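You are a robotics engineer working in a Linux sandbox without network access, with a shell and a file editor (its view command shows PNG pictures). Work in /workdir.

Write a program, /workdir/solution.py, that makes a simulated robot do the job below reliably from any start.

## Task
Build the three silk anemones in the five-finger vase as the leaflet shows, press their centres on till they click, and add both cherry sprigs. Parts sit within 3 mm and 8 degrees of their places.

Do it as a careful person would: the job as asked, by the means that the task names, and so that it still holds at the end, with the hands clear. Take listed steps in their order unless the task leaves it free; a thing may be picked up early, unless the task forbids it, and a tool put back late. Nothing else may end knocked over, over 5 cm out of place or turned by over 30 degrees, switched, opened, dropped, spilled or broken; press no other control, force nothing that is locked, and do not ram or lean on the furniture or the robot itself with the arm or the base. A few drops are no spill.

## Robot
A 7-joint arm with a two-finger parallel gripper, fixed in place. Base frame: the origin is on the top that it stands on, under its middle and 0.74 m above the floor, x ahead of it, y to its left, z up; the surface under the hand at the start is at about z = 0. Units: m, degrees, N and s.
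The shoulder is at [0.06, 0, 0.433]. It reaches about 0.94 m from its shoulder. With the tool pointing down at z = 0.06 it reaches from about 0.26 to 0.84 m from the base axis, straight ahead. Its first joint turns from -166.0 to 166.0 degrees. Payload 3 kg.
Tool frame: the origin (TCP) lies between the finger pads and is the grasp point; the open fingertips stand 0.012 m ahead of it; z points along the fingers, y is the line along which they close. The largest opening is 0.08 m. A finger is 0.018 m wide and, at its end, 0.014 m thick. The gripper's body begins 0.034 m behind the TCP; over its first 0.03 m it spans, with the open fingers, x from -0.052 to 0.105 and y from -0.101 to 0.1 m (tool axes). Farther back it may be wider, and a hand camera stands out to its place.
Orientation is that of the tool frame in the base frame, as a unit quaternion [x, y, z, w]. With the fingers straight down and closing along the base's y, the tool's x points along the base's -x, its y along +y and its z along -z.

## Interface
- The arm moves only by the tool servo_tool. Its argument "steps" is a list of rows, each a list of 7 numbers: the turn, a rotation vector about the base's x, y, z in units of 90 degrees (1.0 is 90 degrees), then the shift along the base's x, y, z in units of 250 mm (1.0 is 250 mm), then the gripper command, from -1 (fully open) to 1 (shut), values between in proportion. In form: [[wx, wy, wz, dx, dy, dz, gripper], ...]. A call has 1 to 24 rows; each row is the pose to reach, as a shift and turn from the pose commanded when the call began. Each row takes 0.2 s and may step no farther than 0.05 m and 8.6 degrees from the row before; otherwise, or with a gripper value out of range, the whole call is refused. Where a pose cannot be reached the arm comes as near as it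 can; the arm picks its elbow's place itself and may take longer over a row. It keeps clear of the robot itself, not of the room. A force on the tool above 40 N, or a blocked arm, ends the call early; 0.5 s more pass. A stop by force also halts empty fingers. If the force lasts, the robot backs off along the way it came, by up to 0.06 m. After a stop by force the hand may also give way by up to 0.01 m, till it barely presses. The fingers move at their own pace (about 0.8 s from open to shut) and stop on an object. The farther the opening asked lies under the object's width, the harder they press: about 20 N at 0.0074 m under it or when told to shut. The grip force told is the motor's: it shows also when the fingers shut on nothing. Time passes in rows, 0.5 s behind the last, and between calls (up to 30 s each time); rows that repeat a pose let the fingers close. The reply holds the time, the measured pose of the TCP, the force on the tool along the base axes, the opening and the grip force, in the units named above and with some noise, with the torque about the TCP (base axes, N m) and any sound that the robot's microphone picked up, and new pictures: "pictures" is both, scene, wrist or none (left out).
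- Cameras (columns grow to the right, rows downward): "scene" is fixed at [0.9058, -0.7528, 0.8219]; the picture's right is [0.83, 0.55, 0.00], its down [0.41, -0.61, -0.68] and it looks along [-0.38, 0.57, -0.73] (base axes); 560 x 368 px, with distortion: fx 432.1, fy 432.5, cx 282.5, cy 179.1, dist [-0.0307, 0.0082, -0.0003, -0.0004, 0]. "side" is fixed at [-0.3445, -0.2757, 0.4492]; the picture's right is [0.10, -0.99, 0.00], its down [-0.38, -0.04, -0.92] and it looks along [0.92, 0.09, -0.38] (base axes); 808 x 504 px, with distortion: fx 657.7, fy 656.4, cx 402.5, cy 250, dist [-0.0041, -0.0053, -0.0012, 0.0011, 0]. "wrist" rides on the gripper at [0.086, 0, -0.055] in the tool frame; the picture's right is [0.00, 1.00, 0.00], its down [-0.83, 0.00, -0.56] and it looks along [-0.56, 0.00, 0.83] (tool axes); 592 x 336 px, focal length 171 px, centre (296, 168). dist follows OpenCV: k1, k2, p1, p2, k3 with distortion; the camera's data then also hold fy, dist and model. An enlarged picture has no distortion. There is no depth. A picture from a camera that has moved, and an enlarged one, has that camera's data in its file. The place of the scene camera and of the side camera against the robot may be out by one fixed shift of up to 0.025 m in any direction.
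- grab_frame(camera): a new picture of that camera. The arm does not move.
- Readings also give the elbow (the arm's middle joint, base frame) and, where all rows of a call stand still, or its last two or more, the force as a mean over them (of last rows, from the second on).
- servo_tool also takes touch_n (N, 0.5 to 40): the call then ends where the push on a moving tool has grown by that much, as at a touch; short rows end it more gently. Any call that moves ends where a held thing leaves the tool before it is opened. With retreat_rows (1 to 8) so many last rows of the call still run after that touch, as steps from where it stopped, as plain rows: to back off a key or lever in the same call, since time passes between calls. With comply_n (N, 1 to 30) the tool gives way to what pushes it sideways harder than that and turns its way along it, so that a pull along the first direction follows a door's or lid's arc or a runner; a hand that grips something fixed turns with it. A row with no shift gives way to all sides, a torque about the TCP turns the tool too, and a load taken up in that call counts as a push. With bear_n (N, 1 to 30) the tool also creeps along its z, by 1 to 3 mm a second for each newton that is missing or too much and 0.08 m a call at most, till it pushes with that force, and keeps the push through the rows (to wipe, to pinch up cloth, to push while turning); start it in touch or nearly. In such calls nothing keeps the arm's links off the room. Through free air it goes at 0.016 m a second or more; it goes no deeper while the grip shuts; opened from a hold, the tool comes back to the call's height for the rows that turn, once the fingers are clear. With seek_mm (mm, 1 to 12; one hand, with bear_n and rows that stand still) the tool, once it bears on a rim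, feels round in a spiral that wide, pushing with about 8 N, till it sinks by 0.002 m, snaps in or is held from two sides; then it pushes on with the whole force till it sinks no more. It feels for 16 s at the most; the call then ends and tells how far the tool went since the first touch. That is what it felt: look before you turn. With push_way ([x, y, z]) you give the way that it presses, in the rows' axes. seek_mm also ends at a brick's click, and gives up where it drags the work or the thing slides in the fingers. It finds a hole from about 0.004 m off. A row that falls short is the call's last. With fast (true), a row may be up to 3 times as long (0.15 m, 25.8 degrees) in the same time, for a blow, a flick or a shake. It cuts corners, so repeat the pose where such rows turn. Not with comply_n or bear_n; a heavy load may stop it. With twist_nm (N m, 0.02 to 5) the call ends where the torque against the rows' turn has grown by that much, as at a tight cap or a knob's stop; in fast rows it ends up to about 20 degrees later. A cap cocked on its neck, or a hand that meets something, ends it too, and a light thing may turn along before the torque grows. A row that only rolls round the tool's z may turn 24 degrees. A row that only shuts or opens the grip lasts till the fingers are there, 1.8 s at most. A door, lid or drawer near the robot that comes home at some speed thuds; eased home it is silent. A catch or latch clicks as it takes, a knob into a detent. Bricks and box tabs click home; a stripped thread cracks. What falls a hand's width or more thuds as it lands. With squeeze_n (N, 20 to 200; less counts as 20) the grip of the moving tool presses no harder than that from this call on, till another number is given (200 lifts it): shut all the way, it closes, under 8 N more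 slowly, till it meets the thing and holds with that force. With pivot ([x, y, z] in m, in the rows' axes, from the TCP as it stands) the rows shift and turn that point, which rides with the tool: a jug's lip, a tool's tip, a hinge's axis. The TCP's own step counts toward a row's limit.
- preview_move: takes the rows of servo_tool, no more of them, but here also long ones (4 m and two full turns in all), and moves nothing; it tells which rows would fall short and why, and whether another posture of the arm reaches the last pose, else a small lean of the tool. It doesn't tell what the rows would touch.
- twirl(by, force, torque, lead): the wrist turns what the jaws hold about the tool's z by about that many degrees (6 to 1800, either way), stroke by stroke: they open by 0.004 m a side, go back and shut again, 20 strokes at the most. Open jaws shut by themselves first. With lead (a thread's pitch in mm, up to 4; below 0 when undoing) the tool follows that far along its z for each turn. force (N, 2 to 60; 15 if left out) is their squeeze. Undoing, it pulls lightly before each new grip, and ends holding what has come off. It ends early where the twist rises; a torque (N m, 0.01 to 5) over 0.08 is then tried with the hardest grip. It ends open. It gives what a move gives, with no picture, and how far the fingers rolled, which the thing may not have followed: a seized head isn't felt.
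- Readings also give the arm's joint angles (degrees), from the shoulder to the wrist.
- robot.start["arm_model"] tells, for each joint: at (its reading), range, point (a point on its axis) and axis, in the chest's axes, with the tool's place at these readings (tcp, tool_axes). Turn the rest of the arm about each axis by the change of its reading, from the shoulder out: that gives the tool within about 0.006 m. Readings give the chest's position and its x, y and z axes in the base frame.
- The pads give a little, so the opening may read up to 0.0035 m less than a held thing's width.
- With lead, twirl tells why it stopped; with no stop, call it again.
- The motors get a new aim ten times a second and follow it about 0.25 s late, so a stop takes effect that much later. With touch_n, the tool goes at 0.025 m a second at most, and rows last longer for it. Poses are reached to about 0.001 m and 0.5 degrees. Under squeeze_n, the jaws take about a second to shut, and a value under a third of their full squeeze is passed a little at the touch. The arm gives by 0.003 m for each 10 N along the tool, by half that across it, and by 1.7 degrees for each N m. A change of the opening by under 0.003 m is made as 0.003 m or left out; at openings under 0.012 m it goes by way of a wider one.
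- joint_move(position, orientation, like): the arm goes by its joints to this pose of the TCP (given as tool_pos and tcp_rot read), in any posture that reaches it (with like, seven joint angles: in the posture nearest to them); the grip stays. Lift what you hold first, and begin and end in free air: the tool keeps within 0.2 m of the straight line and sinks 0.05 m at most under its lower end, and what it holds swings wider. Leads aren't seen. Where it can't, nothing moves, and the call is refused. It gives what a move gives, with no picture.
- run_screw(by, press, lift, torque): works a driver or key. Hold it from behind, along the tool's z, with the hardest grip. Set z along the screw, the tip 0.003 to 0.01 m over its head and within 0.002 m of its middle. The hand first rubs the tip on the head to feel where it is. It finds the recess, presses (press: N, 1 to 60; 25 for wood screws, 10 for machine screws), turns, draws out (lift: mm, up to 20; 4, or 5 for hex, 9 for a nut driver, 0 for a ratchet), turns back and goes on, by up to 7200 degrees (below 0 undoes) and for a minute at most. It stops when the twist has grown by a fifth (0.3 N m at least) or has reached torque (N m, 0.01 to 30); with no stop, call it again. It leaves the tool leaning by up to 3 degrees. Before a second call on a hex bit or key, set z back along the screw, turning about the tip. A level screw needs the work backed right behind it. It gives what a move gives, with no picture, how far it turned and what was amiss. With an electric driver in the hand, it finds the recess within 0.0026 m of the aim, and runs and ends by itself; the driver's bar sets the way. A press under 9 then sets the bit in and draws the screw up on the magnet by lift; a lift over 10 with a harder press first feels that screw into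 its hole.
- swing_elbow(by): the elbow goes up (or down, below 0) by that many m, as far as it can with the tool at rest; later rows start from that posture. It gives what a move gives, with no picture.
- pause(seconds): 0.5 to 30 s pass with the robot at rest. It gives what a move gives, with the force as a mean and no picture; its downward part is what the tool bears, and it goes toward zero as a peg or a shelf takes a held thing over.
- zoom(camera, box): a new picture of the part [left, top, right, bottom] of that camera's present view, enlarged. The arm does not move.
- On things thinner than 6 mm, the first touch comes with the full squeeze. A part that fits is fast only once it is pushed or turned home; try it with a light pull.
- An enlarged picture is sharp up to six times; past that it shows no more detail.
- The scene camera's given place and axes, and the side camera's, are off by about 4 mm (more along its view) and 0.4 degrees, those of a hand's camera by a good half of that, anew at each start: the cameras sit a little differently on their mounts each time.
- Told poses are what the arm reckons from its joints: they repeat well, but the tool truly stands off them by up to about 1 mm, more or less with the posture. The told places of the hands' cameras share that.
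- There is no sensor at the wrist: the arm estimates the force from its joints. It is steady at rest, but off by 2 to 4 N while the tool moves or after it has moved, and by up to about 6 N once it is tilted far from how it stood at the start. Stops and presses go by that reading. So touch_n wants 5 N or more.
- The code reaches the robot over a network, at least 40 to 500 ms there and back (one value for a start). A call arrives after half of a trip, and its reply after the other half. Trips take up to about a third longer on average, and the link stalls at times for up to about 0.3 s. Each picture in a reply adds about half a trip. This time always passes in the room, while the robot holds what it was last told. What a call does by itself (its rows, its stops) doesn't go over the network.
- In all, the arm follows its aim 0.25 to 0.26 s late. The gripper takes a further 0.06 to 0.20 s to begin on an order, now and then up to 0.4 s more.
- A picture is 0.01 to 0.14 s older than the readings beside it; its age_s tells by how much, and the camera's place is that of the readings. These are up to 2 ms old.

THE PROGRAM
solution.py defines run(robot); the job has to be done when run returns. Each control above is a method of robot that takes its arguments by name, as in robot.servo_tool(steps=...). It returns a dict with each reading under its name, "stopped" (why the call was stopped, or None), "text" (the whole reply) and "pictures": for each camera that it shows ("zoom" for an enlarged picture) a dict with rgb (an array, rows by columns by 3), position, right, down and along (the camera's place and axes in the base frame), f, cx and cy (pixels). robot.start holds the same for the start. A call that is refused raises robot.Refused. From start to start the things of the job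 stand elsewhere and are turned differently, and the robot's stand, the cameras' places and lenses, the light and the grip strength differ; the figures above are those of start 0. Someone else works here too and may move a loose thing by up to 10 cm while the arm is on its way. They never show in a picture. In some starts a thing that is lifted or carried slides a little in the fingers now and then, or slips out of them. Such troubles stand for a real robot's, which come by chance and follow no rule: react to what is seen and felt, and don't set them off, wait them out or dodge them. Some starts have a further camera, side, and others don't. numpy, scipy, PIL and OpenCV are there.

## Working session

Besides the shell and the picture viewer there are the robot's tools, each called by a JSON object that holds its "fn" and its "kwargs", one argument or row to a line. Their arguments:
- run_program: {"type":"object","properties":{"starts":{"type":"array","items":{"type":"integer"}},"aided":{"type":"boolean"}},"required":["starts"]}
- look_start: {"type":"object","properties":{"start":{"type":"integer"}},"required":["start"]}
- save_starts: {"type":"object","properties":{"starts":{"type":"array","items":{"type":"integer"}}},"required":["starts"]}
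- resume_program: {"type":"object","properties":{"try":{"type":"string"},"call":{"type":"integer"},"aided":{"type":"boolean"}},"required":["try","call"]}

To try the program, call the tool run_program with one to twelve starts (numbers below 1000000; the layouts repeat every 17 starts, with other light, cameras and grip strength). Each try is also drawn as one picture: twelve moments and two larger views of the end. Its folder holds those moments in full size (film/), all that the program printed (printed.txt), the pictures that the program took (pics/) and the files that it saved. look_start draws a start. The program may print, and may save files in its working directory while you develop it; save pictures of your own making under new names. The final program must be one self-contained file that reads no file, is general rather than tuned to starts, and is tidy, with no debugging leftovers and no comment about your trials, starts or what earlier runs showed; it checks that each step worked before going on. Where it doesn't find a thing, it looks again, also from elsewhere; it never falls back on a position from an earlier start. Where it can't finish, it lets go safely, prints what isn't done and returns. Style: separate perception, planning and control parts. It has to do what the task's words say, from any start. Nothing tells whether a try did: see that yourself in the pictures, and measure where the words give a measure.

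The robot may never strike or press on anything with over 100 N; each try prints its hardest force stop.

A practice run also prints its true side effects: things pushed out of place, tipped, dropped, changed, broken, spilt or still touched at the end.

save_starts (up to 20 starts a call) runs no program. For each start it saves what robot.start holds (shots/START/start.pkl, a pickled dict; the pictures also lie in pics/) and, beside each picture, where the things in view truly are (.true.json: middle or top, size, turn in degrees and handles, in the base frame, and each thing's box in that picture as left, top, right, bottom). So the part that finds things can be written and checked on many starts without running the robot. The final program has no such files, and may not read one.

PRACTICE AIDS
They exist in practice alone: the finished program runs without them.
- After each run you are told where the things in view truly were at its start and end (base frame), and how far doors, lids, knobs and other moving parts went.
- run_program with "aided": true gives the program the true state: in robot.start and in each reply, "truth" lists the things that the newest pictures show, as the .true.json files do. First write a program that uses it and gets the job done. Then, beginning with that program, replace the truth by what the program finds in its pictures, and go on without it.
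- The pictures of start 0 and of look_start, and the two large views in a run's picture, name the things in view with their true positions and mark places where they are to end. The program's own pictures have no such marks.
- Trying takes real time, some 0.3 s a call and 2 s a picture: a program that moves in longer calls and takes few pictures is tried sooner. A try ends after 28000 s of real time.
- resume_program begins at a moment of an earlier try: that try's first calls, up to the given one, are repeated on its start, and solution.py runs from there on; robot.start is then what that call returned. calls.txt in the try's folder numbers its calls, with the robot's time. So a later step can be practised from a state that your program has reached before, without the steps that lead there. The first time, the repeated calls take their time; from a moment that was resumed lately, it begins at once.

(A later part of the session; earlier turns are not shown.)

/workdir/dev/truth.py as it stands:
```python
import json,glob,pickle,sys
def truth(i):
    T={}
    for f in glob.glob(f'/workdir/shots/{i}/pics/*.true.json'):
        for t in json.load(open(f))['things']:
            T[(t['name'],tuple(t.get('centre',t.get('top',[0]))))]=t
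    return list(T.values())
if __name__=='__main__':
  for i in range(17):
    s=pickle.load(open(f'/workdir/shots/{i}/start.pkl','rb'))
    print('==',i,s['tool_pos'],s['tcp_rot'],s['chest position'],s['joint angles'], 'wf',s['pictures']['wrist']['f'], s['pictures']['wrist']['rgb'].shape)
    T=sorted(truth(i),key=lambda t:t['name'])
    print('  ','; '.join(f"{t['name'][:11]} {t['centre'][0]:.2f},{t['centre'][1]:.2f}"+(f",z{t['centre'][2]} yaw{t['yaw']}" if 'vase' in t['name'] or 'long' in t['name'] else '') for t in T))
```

```bash
cd /workdir; cat dev/dbg.py dev/shim.py dev/exp.py dev/rep.py dev/data.py; ls runs/031_start21; cat runs/031_start21/log.txt | cut -c1-250
```

```text
# ---------------- development hooks ----------------
import pickle as _pk, time as _t, traceback as _tb, re as _re, sys as _sys
np.set_printoptions(precision=2, suppress=True, linewidth=200)
_N = {'pic': 0, 'call': -1, 'job': None}
_LOG = open('log.txt', 'w')
def _log(*a): print(f"[{_N['call']}]", *a, file=_LOG, flush=True)
_zoom0 = Arm._zoom
def _zoom1(self, *a):
    p = _zoom0(self, *a); _N['pic'] += 1; _N['call'] += 1; p.n = _N['pic']
    d = dict(p.data); d['rgb'] = cv2.imencode('.png', np.asarray(d['rgb']))[1]
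    _pk.dump((d, p.tool.p, p.tool.R, p.opening, p.error, p.cast), open(f"p{p.n:03d}.pkl", 'wb'))
    return p
Arm._zoom = _zoom1
_read0 = Arm._read
def _read1(self, r):
    _read0(self, r); _N['call'] += 1; _N['truth'] = r.get('truth') or _N.get('truth')
    t = r['text']
    t = _re.sub('the force on the tool changed by as much.*', 'TOUCH', t)
    rest = [l for l in t.split('\n') if not _re.match(r'(stops so far|joints allow|mean force|clock|tool_pos|tcp_rot|contact_force|moment|grip_width|gripper_force|joint angles|elbow|chest)', l) and l.strip()]
    if rest and _N['call'] > 0: _log('   ~', ' | '.join(rest)[:260], 'F', self.force)
Arm._read = _read1
_run0 = Fit.run
def _run1(self, radius):
    _run0(self, radius)
    who = _sys._getframe(1).f_code.co_name + '<' + _sys._getframe(2).f_code.co_name
    x = self.x * self.spread
    _log('  fit', who, [getattr(p, 'n', 0) for p in self.pictures], 'sup %.2f vis %.2f' % (self.support, self.visible), x[:3] * 1e3, np.degrees(x[3:6]), *([np.round(self.supports, 2)] if len(self.pictures) > 1 else []), *((x[6:9] * 1e3, np.degrees(x[9:])) if self.spread[6:].any() else ()))
    for p in self.pictures:
        im = p.rgb.copy()
        for e in self._edges(p):
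            for u, v in p.project(e.points): cv2.circle(im, (int(u), int(v)), 0, (255, 0, 255) if e.rough else (255, 255, 0), -1)
        cv2.putText(im, f"{getattr(p, 'n', 0)} {who} {self.support:.2f}", (4, 328), 0, 0.5, (255, 255, 0), 1)
        cv2.imwrite(f"f{getattr(p, 'n', 0):03d}.png", im[:, :, ::-1])
    return self
Fit.run = _run1
def _wrap(name, before=None, after=None):
    cls = next((c for c in (Job, Lookout, Mover) if hasattr(c, name)), None)
    f = getattr(cls, name)
    def g(self, *a, **k):
        if before: _log(name, before(self, *a, **k))
        try: r = f(self, *a, **k)
        except Trouble as e:
            if not getattr(e, 'seen', 0): _log('!!', name, type(e).__name__, e); e.seen = 1
            raise
        out = after and after(self, r)
        if out: _log(*((out,) if out.startswith('!!') else (name, '->', out)))
        return r
    setattr(cls, name, g)
def _state(self, step):
    _pk.dump(_dump(self), open(f"state{_N['call']:04d}.pkl", 'wb'))
    return f"{step.tube} {step.kind.name} {step.colour} cpu {_t.process_time():.0f}"
def _dump(j):
    s = j.scene
    P = lambda p: (p.kind.name, p.colour, p.spot.foot, p.spot.axis, p.sunk)
    return dict(table=vars(s.table), **{k: getattr(s, k) and (getattr(s, k).middle, getattr(s, k).yaw) for k in ('vase', 'rack', 'leaflet')},
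                loose=[P(p) for p in s.loose], stacks=[[P(p) for p in st] for st in s.stacks], err=j.arm.camera_error, q=j.arm.q, cast=j.arm.cast)
_wrap('do_step', _state, lambda j, r: r and f"!! GAVE UP {r}")
_loose = lambda j, r: '; '.join(f"{p} {(p.spot.foot[:2]*1e3).round()}" + ('' if p.spot.axis[2] > 0.9 else f" ax {p.spot.axis.round(1)}") for p in j.scene.loose)
_wrap('survey', None, lambda j, r: _loose(j, r) + f" vase {j.scene.vase}")
_wrap('pick', lambda j, p, held, plan, *a: f"{p} {p.spot.foot*1e3} pitch {pitch_of(held):.0f} cost {plan.cost:.2f} q {np.degrees(plan.q).round()}", lambda j, r: j.mover.held and f"w {j.arm.opening*1e3:.1f} held {j.mover.held.foot*1e3} {j.mover.held.axis}")
_wrap('measure_held', None, lambda j, r: '!! held not seen' if r is None else ('!! slid ' if r > 0.004 else '') + f"{r*1e3:.1f} w {j.arm.opening*1e3:.1f} held {j.mover.held.foot*1e3} {j.mover.held.axis}")
_wrap('set_down', lambda j: f"!! {j.mover.part}")
for _n in ('place', 'press', 'travel', 'take', 'check_hold', 'bring', 'shift', 'overview'): _wrap(_n)
for _n in ('measure_entry', 'still_holds', 'sees_home', 'insert', 'release', 'locate_vase', 'reach'): _wrap(_n, None, lambda j, r, n=_n: not r and f"!! {n} false")
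_wrap('find', lambda j, k, c, near=None: f"!! {c} {k.name} {near}", lambda j, r: f"{r}"); _wrap('look_again', lambda j, **k: '!!', _loose)
_wrap('examine', lambda j, k, c, place: place * 1e3)
_runjob = run
class _Proxy:
    def __init__(s, r): s.r = r
    def __getattr__(s, n):
        f = getattr(s.r, n)
        if n in ('start', 'Refused'): return f
        def g(**k):
            try: out = f(**k)
            except s.r.Refused as e:
                _log('REFUSED', n, str(e)[:60], np.round(k.get('like', 0))); raise
            if n in ('grab_frame', 'preview_move'): _N['call'] += 1
            if n == 'joint_move':
                d = np.array(out['joint angles']) - k['like']
                if np.abs(d[[1, 3, 5]]).max() > 8 or np.abs(d).max() > 30: _log('   posture off', np.round(k['like']), np.round(d))
            return out
        return g
def run(robot):
    try: _runjob(_Proxy(robot))
    except Exception: _log(_tb.format_exc()[-1500:]); print('EXC', _tb.format_exc()[-60:])


class _Shim:
    """A resumed robot whose start holds a wrist picture."""
    def __init__(s, r):
        s.r, s.start = r, dict(r.start)
        s.start["pictures"] = {c: r.grab_frame(camera=c)["pictures"][c] for c in ("scene", "wrist")}
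    def __getattr__(s, n): return getattr(s.r, n)


def _exp(robot):
    _log(robot.start["joint angles"], robot.start["tool_pos"], robot.start["tcp_rot"], robot.start["elbow"])
    for c in ("scene", "side"):
        try: cv2.imwrite(c + ".png", np.asarray(robot.grab_frame(camera=c)["pictures"][c]["rgb"])[:, :, ::-1])
        except Exception as e: _log(e)
_runjob = _exp
"""rep.py run... : short report of events in the runs' logs"""
import sys,glob,re
for r in sys.argv[1:]:
  for d in sorted(glob.glob(f'/workdir/runs/{int(r):03d}_*' if r.isdigit() else f'/workdir/runs/{r}')):
    L=open(d+'/log.txt').read().split('\n'); step=''; out=[]; low=[]; last=None
    for l in L:
        m=re.match(r'\[(\d+)\] (.*)',l)
        if not m: continue
        n,t=m.groups(); t=t.strip()
        if t.startswith('do_step '): step=t[8:].split(' cpu')[0]; continue
        bad='!!' in t or t.startswith(('FALLEN','Traceback','posture off')) or ('heard' in t and 'snap' not in t) or (t.startswith('~') and 'TOUCH' not in t and 'snap' not in t)
        if t.startswith('DEPTH'):
            v=[float(x) for x in re.findall(r'-?\d+\.\d+',t)]; bad=v[1]-v[0]>2.5
        if t.startswith('PRESS'): bad=not t.startswith(('PRESS 12','PRESS 16'))
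        m=re.match(r'fit (\S+) (\[.*?\]) sup (\S+)',t)
        if m and float(m[3])<0.45 and not re.search('fit_held|fit_fallen',m[1]): low.append(f"{m[1].replace('fit_','').replace('measure','m').replace('part<','')}{m[2]}{m[3]}")
        if bad:
            t=re.sub(r' +',' ',t.replace('!! ','').replace('; the commanded pose is now the measured one',''))[:90]
            if step!=last: out.append(f"\n  {step}:"); last=step
            out.append(f" [{n}] {t};")
    print(d.split('/')[-1], '' if 'Traceback' not in '\n'.join(L) else L[-3][:120], ''.join(out))
    if low: print('  low:',' '.join(low))
import pickle,glob,sys,numpy as np,cv2,importlib
sys.path.insert(0,'/workdir/dev')
import sol as S
from truth import truth
def start(i): return pickle.load(open(f'/workdir/shots/{i}/start.pkl','rb'))
def survey(i):
    f=glob.glob(f'/workdir/runs/00[78]_start{i}/survey.pkl')[0]
    return [S.Picture(d,None,S.Pose(p,R),o) for d,p,R,o in pickle.load(open(f,'rb'))]
def table(i): return S.find_table([S.Picture(p) for k,p in start(i)['pictures'].items() if k!='side'])
def mont(ims,cols,scale=1,name='/workdir/dev/m.png'):
    ims=[cv2.resize(i,None,fx=scale,fy=scale,interpolation=cv2.INTER_AREA if scale<1 else cv2.INTER_CUBIC) if scale!=1 else i for i in ims]
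    H=max(i.shape[0] for i in ims); W=max(i.shape[1] for i in ims)
    rows=(len(ims)+cols-1)//cols
    out=np.zeros((H*rows,W*cols,3),np.uint8)
    for k,i in enumerate(ims): out[k//cols*H:k//cols*H+i.shape[0],k%cols*W:k%cols*W+i.shape[1]]=i
    cv2.imwrite(name,out[:,:,::-1])
def dots(p,pts,im=None,col=(255,255,0),r=0):
    im=p.rgb.copy() if im is None else im
    for u,v in p.project(np.reshape(pts,(-1,3))):
        if abs(u)<1e4 and abs(v)<1e4: cv2.circle(im,(int(u),int(v)),r,col,1)
    return im
def old(f,err=None,opening=0.08):
    d=pickle.load(open('/workdir/runs/'+f+'.pkl','rb'))
    return S.Picture(d,err,S.Pose(np.array(d['tool_pos']),np.array(d['tool_R'])) if 'tool_R' in d else None,opening)
def show(p,edges,k=1,im=None,col=(255,255,0)):
    im=cv2.resize(p.rgb,None,fx=k,fy=k,interpolation=cv2.INTER_CUBIC) if im is None else im
    for e in edges:
        for u,v in p.project(e.points)*k:
            if abs(u)<1e4 and abs(v)<1e4: cv2.circle(im,(int(u),int(v)),0 if k<2 else 1,(255,0,255) if e.rough else col,-1)
    return im
KINDS={k.name:k for k in (S.LONG_STEM,S.SHORT_STEM,S.SPRIG,S.CALYX,S.LARGE_RING,S.SMALL_RING,S.CENTRE)}
def rundir(run): return '/workdir/runs/'+run if isinstance(run,str) else glob.glob(f'/workdir/runs/{run:03d}_*')[0]
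def pic(run,n):
    d,p,R,o,e,*c=pickle.load(open(rundir(run)+f'/p{n:03d}.pkl','rb'))
    d=dict(d); d['rgb']=cv2.imdecode(d['rgb'],1); return S.Picture(d,e,S.Pose(p,R),o,*c)
def job(run,call=None):
    import fake
    d=rundir(run); i=int(d.split('start')[1].split('_')[0])%17
    f=sorted(glob.glob(d+'/state*.pkl'))[-1] if call is None else d+f'/state{call:04d}.pkl'
    st=pickle.load(open(f,'rb')); j=S.Job(fake.Fake(i)); s=j.scene
    t=st['table']; s.table=S.Table(t['middle'],t['yaw'] if 'yaw' in t else np.arctan2(t['along'][1],t['along'][0]))
    for k,c in (('vase',S.Vase),('rack',S.Rack),('leaflet',S.Leaflet)): setattr(s,k,st[k] and c(*st[k]))
    P=lambda p:S.Part(KINDS[p[0]],p[1],S.Spot(p[2],p[3]),p[4])
    s.loose=[P(p) for p in st['loose']]; s.stacks=[[P(p) for p in x] for x in st['stacks']]
    j.arm.camera_error=st['err']; j.arm.q=st['q']; j.arm.cast=st.get('cast'); return j
calls.txt
film
film.png
log.txt
pics
printed.txt
scene.png
side.png
solution.py
[-1] [4.3, 20.1, -0.7, 160.8, -0.5, -0.9, 4.1] [0.4101, 0.0217, 0.1092] [0.0, 1.0, -0.002, 0.001] [0.246, 0.0131, 0.701]
```

View /workdir/runs/031_start21/scene.png

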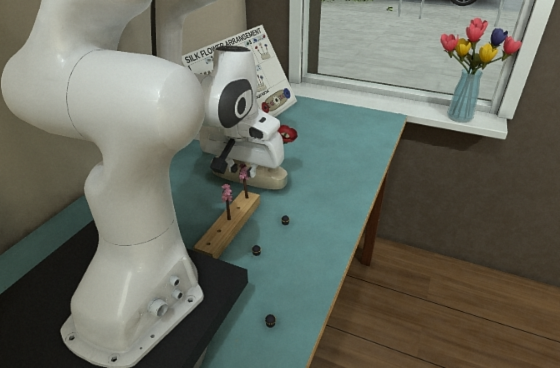

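```bash
cd /workdir; grep -n "survey ->" runs/030_start21/log.txt | cut -c1-900; awk -v a=545 -v b=580 -F'[][]' '$2>=a && $2<=b' runs/030_start21/log.txt | cut -c1-330
```

```text
2:[25] survey -> calyx [335. 136.]; red small ring [798.  70.]; calyx [403. -47.]; centre [392. -97.]; red large ring [ 531. -134.]; white small ring [ 637. -187.]; white large ring [744. -72.]; centre [277. -79.]; calyx [ 245. -126.]; blue small ring [867.  20.]; blue large ring [ 886. -169.]; centre [ 131. -182.]; long stem [367.  14.]; short stem [279.  14.]; short stem [235.  14.]; sprig [411.  14.]; sprig [323.  14.] vase Vase(middle=array([0.52, 0.07, 0.  ]), yaw=np.float64(1.5866718395767336))
[546]   fit fit_part<fit_fallen [165, 166] sup 0.34 vis 1.11 [ 0.08 -0.51 -2.69] [1.92 4.29 2.17] [0.46 0.21]
[546]   fit fit_part<fit_fallen [165, 166] sup 0.14 vis 0.89 [ 0.41 -1.01 -1.7 ] [-0.24  0.69 -0.15] [0.13 0.14]
[546]   fit fit_part<fit_fallen [165, 166] sup 0.24 vis 1.03 [-0.42 -0.6   2.18] [-0.15 -1.21 -1.83] [0.3  0.19]
[546]   fit fit_part<fit_fallen [165, 166] sup 0.21 vis 1.04 [0.24 0.17 1.21] [-1.6  -0.39  4.38] [0.18 0.25]
[546]   fit fit_part<fit_fallen [165, 166] sup 0.19 vis 1.04 [0.36 0.56 0.89] [-0.4   0.21  1.15] [0.17 0.22]
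[546]   fit fit_part<fit_fallen [165, 166] sup 0.26 vis 1.05 [ 0.63  2.03 -2.65] [ 4.56 -0.97  1.69] [0.19 0.32]
[546]   fit fit_part<fit_fallen [165, 166] sup 0.19 vis 1.05 [-1.6   0.31 -0.62] [-0.88 -0.76 -1.83] [0.17 0.2 ]
[546]   fit fit_part<fit_fallen [165, 166] sup 0.17 vis 1.07 [-1.34  0.84 -1.08] [-0.65  0.95  0.59] [0.14 0.19]
[546]   fit fit_part<fit_fallen [165, 166] sup 0.23 vis 1.05 [ 0.21 -1.65 -1.78] [ 0.99  5.35 -0.95] [0.23 0.22]
[546]   fit fit_part<fit_fallen [165, 166] sup 0.17 vis 1.07 [ 0.13 -1.35 -1.14] [ 0.65 -0.88 -3.76] [0.16 0.18]
[546]   fit fit_part<fit_fallen [165, 166] sup 0.27 vis 1.05 [ 2.18 -0.31 -3.16] [-3.35  0.01  0.25] [0.34 0.2 ]
[546] FALLEN centre None 0.3
[546] examine [111.66 -12.41   0.  ]
[546] look_again !!
[559] look_again -> centre [ 131. -182.]; sprig [411.  14.]; sprig [323.  14.]; centre [275. -80.]
[559] examine [562.78  70.33   0.  ]
[559] examine [1095.94  -45.1     0.  ]
[559] examine [-92.94 380.18   0.  ]
[559] look_again !!
[573] look_again -> centre [ 131. -182.]; sprig [411.  14.]; sprig [323.  14.]; centre [275. -80.]
[573] examine [432.32  20.69   0.  ]
[575]    ~ stopped: the force on the tool passed its limit at 40 N (the readings are from after the stop); the commanded pose is now the measured one F [ 0.7  1.  -1.1]
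[575] !! reach false
[579]   fit fit_part<fit_fallen [179, 180] sup 0.03 vis 0.29 [ 7.2  -0.29  6.77] [-0.5   1.72  0.05] [0.02 0.03]
[579]   fit fit_part<fit_fallen [179, 180] sup 0.05 vis 0.21 [2.92 2.69 0.83] [-0.46  0.84 -0.01] [0.1  0.02]
[579]   fit fit_part<fit_fallen [179, 180] sup 0.04 vis 0.48 [ 8.94  2.74 11.49] [ 0.21  0.45 -2.65] [0.04 0.05]
[579]   fit fit_part<fit_fallen [179, 180] sup 0.00 vis 0.00 [-1.81  0.01 -1.4 ] [ 0.07  0.5  -0.1 ] [0. 0.]
[579]   fit fit_part<fit_fallen [179, 180] sup 0.00 vis 0.00 [-11.58   4.68  -4.28] [-3.49  1.05  2.39] [0. 0.]
[579]   fit fit_part<fit_fallen [179, 180] sup 0.00 vis 0.00 [-16.52   2.54   1.73] [ 10.95  -0.04 -11.65] [0. 0.]
[579]   fit fit_part<fit_fallen [179, 180] sup 0.00 vis 0.56 [-3.51 17.59  2.99] [-0.66 -1.83  2.29] [0.01 0.  ]
[579]   fit fit_part<fit_fallen [179, 180] sup 0.01 vis 0.95 [-4.48 26.32  6.11] [ 0.19 -0.7   4.24] [0.   0.01]
[579]   fit fit_part<fit_fallen [179, 180] sup 0.05 vis 0.43 [11.5  -3.7   7.01] [-0.48  0.15 -2.68] [0.   0.09]
[579]   fit fit_part<fit_fallen [179, 180] sup 0.00 vis 0.04 [0. 0. 0.] [0. 0. 0.] [0. 0.]
[579]   fit fit_part<fit_fallen [179, 180] sup 0.05 vis 0.54 [12.37  4.4   8.  ] [ 0.49 -0.87  1.1 ] [0.01 0.08]
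[579] FALLEN centre None 0.3
[579] examine [555.69 -11.36   0.  ]
[579] examine [1094.39  114.13    0.  ]
[579] find -> False
[579] pick centre [ 130.7  -182.24    0.  ] pitch -48 cost 0.35 q [-95.  32.   9. 153.  20.  42.   4.]
```

```bash
cd /workdir; cat dev/src/22_survey.py dev/src/20_pictures.py
```

```text
# ======================================================================================
# Perception: finding the things in pictures from above
# ======================================================================================

def solid_share(pictures, points, colours):
    """Above 0 where no picture shows bare table, by the share of them that show these colours."""
    bare = np.array([picture.colour_at("table", points) for picture in pictures])
    share = np.array([sum(picture.colour_at(name, points) for name in colours) for picture in pictures])
    views = np.isfinite(bare).sum(0)
    return (1 - np.nan_to_num(bare).max(0)) * np.minimum(np.nansum(share, 0) / np.maximum(views, 1) * 1.5, 1)


def patch(low, high, weight, spacing=0.004):
    """Points that fill a rectangle, with weights that sum to the given one."""
    points = sheet(np.array([*low, 0.0]), [high[0] - low[0], 0, 0], [0, high[1] - low[1], 0], spacing)
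    return balls(points, weight / len(points))


def bar_pattern(length, width, squareness):
    """Weighted points that score 1 on a lone bar of this size."""
    points = patch((-length / 2 - 0.016, -width / 2 - 0.016), (length / 2 + 0.016, width / 2 + 0.016), 1)[:, :3]

    def within(grow):
        return np.sum(np.abs(points[:, :2] / [length / 2 + grow, width / 2 + grow]) ** squareness, 1) < 1
    inner, band = within(0), within(0.016) & ~within(0)
    return balls(points, inner / inner.sum() - band / band.sum())[inner | band]


def match_pattern(evidence, grid, pattern, yaws):
    """Where the weighted points score most on the map: (score, middle, yaw)."""
    evidence = evidence.astype(np.float32)
    reach = int(np.linalg.norm(pattern[:, :2], axis=1).max() / grid.cell) + 2
    best = (-np.inf, None, None)
    for yaw in yaws:
        cells = np.rint(Fixture(np.zeros(3), yaw).place(pattern[:, :3])[:, :2] / grid.cell).astype(int) + reach
        kernel = np.zeros((2 * reach + 1,) * 2, np.float32)
        np.add.at(kernel, (cells[:, 1], cells[:, 0]), pattern[:, 3])
        _, score, _, cell = cv2.minMaxLoc(cv2.filter2D(evidence, -1, kernel, borderType=cv2.BORDER_CONSTANT))
        best = max(best, (score, grid.place(np.array(cell, float)), yaw), key=lambda found: found[0])
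    smooth = cv2.GaussianBlur(evidence, (0, 0), 1.0)

    def loss(x):
        cells = grid.index(Fixture(best[1] + [x[0], x[1], 0], best[2] + 10 * x[2]).place(pattern[:, :3]))
        return -ndimage.map_coordinates(smooth, cells.T[::-1], order=1) @ pattern[:, 3]
    x = minimize(loss, np.zeros(3), method="Nelder-Mead",
                 options={"initial_simplex": np.eye(4, 3) * 0.003, "xatol": 2e-4, "fatol": 1e-3}).x
    return best[0], best[1] + [x[0], x[1], 0], best[2] + 10 * x[2]


def find_table(pictures):
    grid = Grid(np.array([-1.0, -1.2]), np.array([1.6, 1.4]), 0.01)
    teal = np.array([picture.colour_at("table", grid.points()) for picture in pictures])
    evidence = np.where(np.isfinite(teal).any(0), np.nan_to_num(teal).max(0) - 0.3, 0.0)
    pattern = np.vstack([patch(-Table.HALF, Table.HALF, 3.0, 0.01),
                         patch(-Table.HALF - 0.04, Table.HALF + 0.04, -1.75, 0.01)])
    score, middle, yaw = match_pattern(evidence, grid, pattern, np.radians(range(0, 180, 2)))
    return Table(middle, yaw) if score > 0.3 else None


def find_vase(pictures, table):
    grid = table.grid(0.004)
    points = grid.points(0.03)
    evidence = solid_share(pictures, points, ["plain"]) * (table.room(points) > 0)
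    score, middle, yaw = match_pattern(evidence, grid, bar_pattern(*Vase.SIZE, 2.8), np.radians(range(0, 180, 4)))
    return Vase(middle, yaw) if score > 0.5 else None


def find_rack(pictures, table, vase):
    grid = table.grid(0.004)
    points = grid.points(Rack.HEIGHT - 0.004)
    evidence = solid_share(pictures, points, ["wood", "green", "pink"]) * (table.room(points) > 0.01)
    if vase is not None:
        evidence *= np.any(np.abs(vase.local(points)[..., :2]) > np.multiply(Vase.SIZE, 0.45), -1)
    score, middle, yaw = match_pattern(evidence, grid, bar_pattern(*Rack.SIZE, 12), np.radians(range(0, 180, 3)))
    return Rack(middle, yaw) if score > 0.45 else None


def find_leaflet(pictures, table):
    grid = table.grid(0.005)
    points = grid.points(0.002)
    evidence = solid_share(pictures, points, ["plain"]) * (table.room(points) > 0)
    evidence *= box_gaps(np.array([STAND]) + [[-0.04], [0.04]], points + UP * 0.08) > 0
    evidence -= np.max([picture.colour_at("table", points, 0.0) for picture in pictures], 0)
    half = Leaflet.WIDTH / 2
    pattern = np.vstack([patch((-half, 0.002), (half, 0.15), 0.5), patch((-half, 0.002), (half, 0.016), 0.5),
                         patch((-half, -0.02), (half, -0.002), -0.7),
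                         patch((-half - 0.03, -0.01), (-half - 0.002, 0.06), -0.15),
                         patch((half + 0.002, -0.01), (half + 0.03, 0.06), -0.15)])
    score, middle, yaw = match_pattern(evidence, grid, pattern, np.radians(range(0, 360, 3)))
    return Leaflet(middle, yaw) if score > 1.2 else None


def rod_evidence(pictures, spot, colour, low, high):
    """How surely the colour runs along the spot's axis between two heights, in each picture."""
    shares = []
    for picture in pictures:
        points = spot.at(np.linspace(low, high, 8))
        side = unit(np.cross(spot.axis, points[0] - picture.eye))
        values = picture.colour_at(colour, points[:, None] + np.linspace(-0.005, 0.005, 7)[:, None] * side)
        if np.isfinite(values).all() and angle_between(picture.eye - points[0], spot.axis) > 12:
            shares.append(values.max(1).mean())
    return float(np.percentile(shares, 30)) if shares else 0.0


def find_racked(pictures, rack):
    """The stems and sprigs that stand in the rack."""
    holes = [rack.hole(index) for index in range(len(Rack.HOLES))]
    pink, green, tall = (np.array([rod_evidence(pictures, hole, *test) for hole in holes])
                         for test in (("pink", 0.082, 0.108), ("green", 0.05, 0.1), ("green", 0.118, 0.14)))
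    sprigs = [i for i in np.argsort(green - pink)[:2] if pink[i] > 0.45]
    stems = [i for i in np.argsort(-tall) if i not in sprigs and green[i] > 0.4][:3]
    kinds = {i: LONG_STEM if i == stems[0] and tall[i] > 0.4 else SHORT_STEM for i in stems}
    return [Part(kinds.get(i, SPRIG), "green" if i in kinds else "pink", holes[i], Rack.DEPTH)
            for i in stems + sprigs]


@dataclass
class Blob:
    """A patch of one colour, measured on the table."""
    colour: str
    middle: np.ndarray
    length: float
    width: float
    slant: float         # of the line of sight, in degrees from upright
    free: float          # the share of its outline that borders on bare table


def blobs_in(picture, table, blockers):
    masks = {name: picture.colour(name) > 0.5 for name in ("red", "blue", "green", "pink")}
    hubs = ndimage.binary_dilation(ndimage.binary_fill_holes(masks["red"] | masks["blue"] | masks["green"]))
    masks["plain"] = (picture.colour("plain") > 0.5) & ~hubs
    found = []
    for colour, mask in masks.items():
        mask = ndimage.binary_closing(mask, iterations=3) if colour == "pink" else mask
        mask = ndimage.binary_opening(mask, np.ones((2, 2))).astype(np.uint8)
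        for contour in cv2.findContours(mask, cv2.RETR_EXTERNAL, cv2.CHAIN_APPROX_NONE)[0]:
            uv = contour[:, 0] + 0.5
            if len(uv) < 10 or not picture.inside(uv, 2).all() or np.any(picture.rays(uv)[:, 2] > -0.4):
                continue
            outline = picture.on_plane(uv, UP * (0.014 if colour in ("red", "blue") else 0.011))
            (x, y), sides, _ = cv2.minAreaRect((outline[:, :2] * 1000).astype(np.float32))
            middle = np.array([x / 1000, y / 1000, 0.0])
            width, length = np.sort(sides) / 1000 + 1 / picture.scale(middle)
            if table.room(middle) < 0 or width < 0.005 or not 0.009 < length < 0.19:
                continue
            if hidden_by(blockers, picture.eye, outline[::3]).mean() > 0.45 or picture.behind_hand(outline).any():
                continue
            around = outline + unit((outline - middle) * [1, 1, 0]) * 0.007
            free = np.mean(picture.colour_at("table", around, 0.0) > 0.3)
            if colour == "plain":
                inner = picture.sample(picture.tones, (uv + uv.mean(0)) / 2)[:, 2]
                outer = picture.sample(picture.tones, picture.project(around))[:, 2]
                darker = np.median(outer) - np.median(inner)
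                name = "dark" if darker > (0.1 if length < 0.035 else 0.6) else "white"
            else:
                name = colour
            found.append(Blob(name, middle, length, width, angle_between(picture.eye - middle, UP), free))
    return found


def kind_of(blob):
    """The small part that the blob is, if it is one that stands by itself."""
    size = blob.width if blob.slant > 25 else (blob.width + blob.length) / 2
    if blob.length > min(1.7 * blob.width + 0.006, 0.085) or blob.free < 0.5 or blob.colour == "pink":
        return None
    if blob.colour == "dark":
        return CENTRE if 0.01 < size < 0.027 else None
    if blob.colour == "green":
        return CALYX if 0.018 < size < 0.036 else None
    return None if size < 0.033 else SMALL_RING if size < 0.0515 else LARGE_RING


def bare_views(pictures, point):
    """How many of the pictures show nothing but the table at this point."""
    return sum(picture.colour_at("table", circle(point, UP, 0.004, 8)).mean() > 0.8 for picture in pictures)


def shows_gone(part, pictures):
    return part.kind not in RODS and bare_views(pictures, part.middle) > 1


def find_loose(pictures, table, blockers):
    """The small parts that lie on the table, the best seen first."""
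    groups = []
    for blob in sorted((blob for picture in pictures for blob in blobs_in(picture, table, blockers) if kind_of(blob)),
                       key=lambda blob: blob.slant):
        group = next((group for group in groups if group[0].colour == blob.colour
                      and np.linalg.norm(group[0].middle - blob.middle) < 0.016), None)
        group.append(blob) if group else groups.append([blob])
    parts = []
    for group in sorted(groups, key=len, reverse=True):
        weights = np.array([np.cos(np.radians(blob.slant)) ** 6 for blob in group])
        middle = weights @ [blob.middle for blob in group] / weights.sum()
        kinds = [kind_of(blob) for blob in group]
        kind = max(kinds, key=lambda kind: weights[[other is kind for other in kinds]].sum())
        if bare_views(pictures, middle + UP * 0.008) < len(group):
            parts.append(Part(kind, group[0].colour, Spot(middle, UP)))
    return parts


def likeness(picture, colour):
    """How much each pixel looks like a part of this colour."""
    if colour != "dark":
        return picture.colour("plain" if colour == "white" else colour)
    light, table = picture.tones[..., 2], picture.colour("table")
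    darker = np.average(light, weights=table + 1e-6) - light
    return (np.clip(darker / 0.3, 0, 1) * (1 - table) * (1 - picture.colour("green"))).astype(np.float32)


def stray_places(kind, colour, pictures, table, known):
    """Where on the table the pictures show this colour outside the known spheres, the likeliest first."""
    grid = table.grid(0.002)
    points = grid.points(0.008)
    inland, total, views = table.room(points) > 0.004, np.zeros(points.shape[:2]), 0
    for picture in pictures:
        uv = picture.project(points)
        seen = inland & picture.inside(uv) & (picture.sample(picture.mask_of(known, 0.002), uv) < 0.5)
        like = picture.sample(likeness(picture, colour), uv)
        seen[seen & (like > 0.2)] = ~picture.behind_hand(points[seen & (like > 0.2)], 0.004)
        total, views = total + like * seen, views + seen
    evidence = total / np.maximum(views, 1)
    labels, count = ndimage.label(ndimage.binary_dilation(evidence > 0.4, iterations=2))
    due = 0.0006 if kind is SPRIG else 2 * SHAFT_RADIUS * kind.height if kind in STEMS else 2.8 * kind.radius ** 2
    shares = ndimage.sum_labels(evidence, labels, range(1, count + 1)) * grid.cell ** 2 / due
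    best = [i + 1 for i in np.argsort(np.abs(np.log(shares))) if 0.15 < shares[i] < 6]
    return [grid.place(np.argwhere(labels == label).mean(0)[::-1]) for label in best]

# ======================================================================================
# Perception: pictures and colours
# ======================================================================================

# For each colour, the margins by which the tones a and b lie inside its bounds.
COLOURS = {
    "table": lambda a, b: [(a - 0.075) / 0.05, (b + 0.24) / 0.08, (0.16 - b) / 0.1, (a + b + 0.05) / 0.07],
    "red": lambda a, b: [(-0.5 - a) / 0.3, (b + 0.38) / 0.1, (0.2 - b) / 0.08],
    "blue": lambda a, b: [(b - 0.24) / 0.16, (a + 0.08) / 0.1],
    "green": lambda a, b: [(-0.25 - b) / 0.12, (a - 0.06) / 0.08],
    "pink": lambda a, b: [(-0.2 - a) / 0.15, (b - 0.04) / 0.08],
    "wood": lambda a, b: [(-0.04 - a) / 0.08, (-0.3 - b) / 0.1],
    "bark": lambda a, b: [(-0.12 - a) / 0.1, (0.02 - b) / 0.1],
    "gold": lambda a, b: [(-0.04 - a) / 0.08, (-0.55 - b) / 0.15],
    "plain": lambda a, b: [(0.075 - a) / 0.05, (a + 0.3) / 0.08, (b + 0.38) / 0.08, (0.26 - b) / 0.08],
}


class Picture:
    """A picture with its camera. Pixel coordinates have the first pixel's middle at (0.5, 0.5)."""

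    def __init__(self, data, error=None, tool=None, opening=None, cast=None):
        self.data, self.tool, self.opening, self.cast = data, tool, opening, cast
        self.rgb = np.asarray(data["rgb"])
        self.size = np.array(self.rgb.shape[1::-1], float)
        self.focal = np.array([data["f"], data.get("fy", data["f"])], float)
        self.centre = np.array([data["cx"], data["cy"]], float)
        self.dist = data.get("dist")
        self._colours = {}
        u, _, v = np.linalg.svd(np.stack([data["right"], data["down"], data["along"]], 1))
        self.told = Pose(np.array(data["position"], float), u @ v)
        self.correct(np.zeros(6) if error is None else error)

    def correct(self, error):
        """Apply the camera's mounting error: a shift and a turn in its own axes."""
        self.error, self.eye, self.R = error, self.told.to_base(error[:3]), self.told.R @ turn(error[3:])
        return self

    def project(self, points):
        local = (np.asarray(points) - self.eye) @ self.R
        xy = local[..., :2] / np.maximum(local[..., 2:], 1e-4)
        if self.dist is not None:
            k1, k2, p1, p2, k3 = self.dist
            x, y = np.moveaxis(np.clip(xy, -1.6, 1.6), -1, 0)
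            r2 = x * x + y * y
            xy = xy * (1 + r2 * (k1 + r2 * (k2 + r2 * k3)))[..., None] + np.stack(
                [2 * p1 * x * y + p2 * (r2 + 2 * x * x), p1 * (r2 + 2 * y * y) + 2 * p2 * x * y], -1)
        return self.centre + self.focal * xy

    def rays(self, uv):
        xy = (np.asarray(uv) - self.centre) / self.focal
        return unit(np.concatenate([xy, np.ones_like(xy[..., :1])], -1) @ self.R.T)

    def on_plane(self, uv, point, normal=UP):
        rays = self.rays(uv)
        return self.eye + rays * (((point - self.eye) @ normal) / (rays @ normal))[..., None]

    def inside(self, uv, border=1.0):
        return np.all((uv > border) & (uv < self.size - border), -1)

    def scale(self, point):
        """Pixels for a metre at this point."""
        return self.focal[0] / max((point - self.eye) @ self.R[:, 2], 1e-3)

    def sample(self, image, uv):
        """Values of an image of this picture's size at many places."""
        flat = np.clip(np.reshape(uv, (-1, 2)) - 0.5, -9, 9000).astype(np.float32)
        count, width = len(flat), 512
        flat = np.resize(flat, (-(-max(count, 1) // width), width, 2))
        values = cv2.remap(image, flat, None, cv2.INTER_LINEAR, borderMode=cv2.BORDER_REPLICATE)
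        return values.reshape((-1,) + image.shape[2:])[:count].reshape(np.shape(uv)[:-1] + image.shape[2:])

    def behind_hand(self, points, grow=0.0006):
        """Which points the robot's own fingers or hand cover in this picture."""
        hidden = np.zeros(np.shape(points)[:-1], bool)
        if self.tool is None:
            return hidden
        eye = self.tool.to_tool(self.eye)
        way = self.tool.to_tool(points) - eye
        way = np.where(np.abs(way) < 1e-9, 1e-9, way)
        for low, high in hand_boxes(self.opening)[:7]:
            a, b = (low - grow - eye) / way, (high + grow - eye) / way
            enter, leave = np.minimum(a, b).max(-1), np.maximum(a, b).min(-1)
            hidden |= (enter < leave) & (enter > 0) & (enter < 1)
        return hidden

    def mask_of(self, spheres, grow):
        """An image that is 1 where the spheres show."""
        mask = np.zeros(self.rgb.shape[:2], np.float32)
        depths = (spheres[:, :3] - self.eye) @ self.R[:, 2]
        for uv, radius, depth in zip(self.project(spheres[:, :3]), spheres[:, 3] + grow, depths):
            if depth > 0.03:
                cv2.circle(mask, (int(uv[0]), int(uv[1])), int(radius * self.focal[0] / depth + 0.5), 1, -1)
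        return mask

    @cached_property
    def smooth(self):
        return cv2.GaussianBlur(self.rgb.astype(np.float32), (0, 0), 0.7)

    @cached_property
    def raw_tones(self):
        """Log of green over red, of blue over green and of the brightest channel."""
        logs = np.log(self.smooth + 4)
        return np.dstack([logs[..., 1] - logs[..., 0], logs[..., 2] - logs[..., 1], logs.max(2)])

    def own_cast(self):
        """How far the tones of the table, the greenest wide surface in view, are off their due."""
        a, b = self.raw_tones[..., 0], self.raw_tones[..., 1]
        teal = (a > 0.05) & (np.abs(b) < 0.22) & (a + b > -0.06)
        if teal.mean() < 0.03:
            return np.zeros(3)
        teal &= a > np.percentile(a[teal], 85) - 0.1
        return np.array([np.median(a[teal]) - 0.22, np.median(b[teal]) + 0.05, 0.0])

    @cached_property
    def tones(self):
        return (self.raw_tones - (self.own_cast() if self.cast is None else self.cast)).astype(np.float32)

    def colour(self, name):
        """1 where the picture clearly has this colour, 0 where it clearly has not."""
        if name not in self._colours:
            margins = COLOURS[name](self.tones[..., 0], self.tones[..., 1])
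            self._colours[name] = np.clip(0.5 + np.minimum.reduce(margins) / 2, 0, 1).astype(np.float32)
        return self._colours[name]

    def colour_at(self, name, points, unseen=np.nan):
        uv = self.project(points)
        return np.where(self.inside(uv), self.sample(self.colour(name), uv), unseen)
```

```bash
cd /workdir; python3 dev/rep.py 030_start18 | cut -c1-900 | head -40; grep -n "survey ->" runs/030_start18/log.txt | cut -c1-900
```

```text
030_start18  
  2 large ring white: [252] ~ out of reach, approached as far as the arm can: row 2 (row 2: the arm would meet the rob; [253] pick Missing the white large ring isn't where it should be; [253] find white large ring [0.2 0.01 0.01]; [270] ~ out of reach, approached as far as the arm can: row 1 (row 1: the arm would meet the rob; [270] reach false; [273] ~ out of reach, approached as far as the arm can: row 1 (row 1: the arm would meet the rob; [273] reach false; [273] FALLEN large ring (array([196.21, 5.93, 9. ]), array([0., 0., 1.])) 0.79; [280] ~ out of reach, approached as far as the arm can: row 2 (row 2: the arm would meet the rob; [281] pick Missing the white large ring isn't where it should be; [281] find white large ring [0.2 0.01 0.01]; [294] ~ out of reach, approached as far as the arm can: row 1 (row 1: the arm would meet the rob; [294] reach false; [296] FALLEN large ring (arra
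  0 centre dark: [626] pick Missing the centre isn't where it should be; [626] find dark centre [0.66 0.05 0.01]; [634] FALLEN centre (array([662.37, 49.14, 10. ]), array([0., 0., 1.])) 0.47; [637] pick Missing the centre isn't where it should be; [637] find dark centre [0.66 0.05 0.01]; [645] FALLEN centre (array([662.33, 49.21, 10. ]), array([0., 0., 1.])) 0.4; [648] pick Missing the centre isn't where it should be; [648] find dark centre [0.78 0.05 0.01]; [656] FALLEN centre (array([781.94, 46.18, 10. ]), array([0., 0., 1.])) 0.41; [659] pick Missing the centre isn't where it should be; [659] find dark centre [0.78 0.05 0.01]; [667] FALLEN centre None 0.3; [671] FALLEN centre (array([781.89, 46.17, 10. ]), array([0., 0., 1.])) 0.35; [674] pick Missing the centre isn't where it should be; [674] find dark centre [0.78 0.05 0.01]; [682] FALLEN centre (array([781.98, 46.06, 10. ]), array(
  4 centre dark: [1004] reach false; [1004] travel Trouble no free way for the arm; [1005] reach false; [1005] travel Trouble no free way for the arm; [1006] reach false; [1006] travel Trouble no free way for the arm; [1007] reach false; [1007] travel Trouble no free way for the arm; [1008] reach false; [1008] travel Trouble no free way for the arm; [1009] reach false; [1009] travel Trouble no free way for the arm; [1010] reach false; [1010] travel Trouble no free way for the arm; [1011] reach false; [1011] travel Trouble no free way for the arm; [1012] reach false; [1012] travel Trouble no free way for the arm; [1013] reach false; [1013] travel Trouble no free way for the arm; [1014] reach false; [1014] travel Trouble no free way for the arm; [1015] reach false; [1015] travel Trouble no free way for the arm; [1015] GAVE UP no free way for the arm;
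  1 sprig pink: [1016] reach false; [1016] travel Trouble no free way for the arm; [1017] reach false; [1017] travel Trouble no free way for the arm; [1018] reach false; [1018] travel Trouble no free way for the arm; [1019] reach false; [1019] travel Trouble no free way for the arm; [1020] reach false; [1020] travel Trouble no free way for the arm; [1021] reach false; [1021] travel Trouble no free way for the arm; [1022] reach false; [1022] travel Trouble no free way for the arm; [1023] reach false; [1023] travel Trouble no free way for the arm; [1024] reach false; [1024] travel Trouble no free way for the arm; [1025] reach false; [1025] travel Trouble no free way for the arm; [1026] reach false; [1026] travel Trouble no free way for the arm; [1027] reach false; [1027] travel Trouble no free way for the arm; [1027] GAVE UP no free way for the arm;
  3 sprig pink: [1028] reach false; [1028] travel Trouble no free way for the arm; [1029] reach false; [1029] travel Trouble no free way for the arm; [1030] reach false; [1030] travel Trouble no free way for the arm; [1031] reach false; [1031] travel Trouble no free way for the arm; [1032] reach false; [1032] travel Trouble no free way for the arm; [1033] reach false; [1033] travel Trouble no free way for the arm; [1034] reach false; [1034] travel Trouble no free way for the arm; [1035] reach false; [1035] travel Trouble no free way for the arm; [1036] reach false; [1036] travel Trouble no free way for the arm; [1037] reach false; [1037] travel Trouble no free way for the arm; [1038] reach false; [1038] travel Trouble no free way for the arm; [1039] reach false; [1039] travel Trouble no free way for the arm; [1039] GAVE UP no free way for the arm;
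  low: m[141]0.30 m[146]0.24 m[151]0.28 m[156]0.32 m[163]0.33 m[168]0.30 m[173]0.26 pin<m_entry[189]0.39 pin<m_entry[192]0.35 sits_home<sees_home[194]0.31 sits_home<sees_home[195, 196]0.32 m[221]0.24 m[254]0.24
2:[25] survey -> centre [ 683. -170.]; calyx [ 818. -179.]; calyx [561. -25.]; red small ring [373.  47.]; white small ring [550.  62.]; blue large ring [325. -72.]; blue small ring [290.   6.]; centre [662.  49.]; red large ring [ 204. -121.]; centre [782.  46.]; calyx [824. -24.]; white large ring [194.   6.]; long stem [ 708. -120.]; short stem [ 796. -121.]; short stem [ 840. -121.]; sprig [ 664. -120.]; sprig [ 752. -121.] vase Vase(middle=array([ 0.53, -0.18,  0.  ]), yaw=np.float64(2.127294018234411))
```

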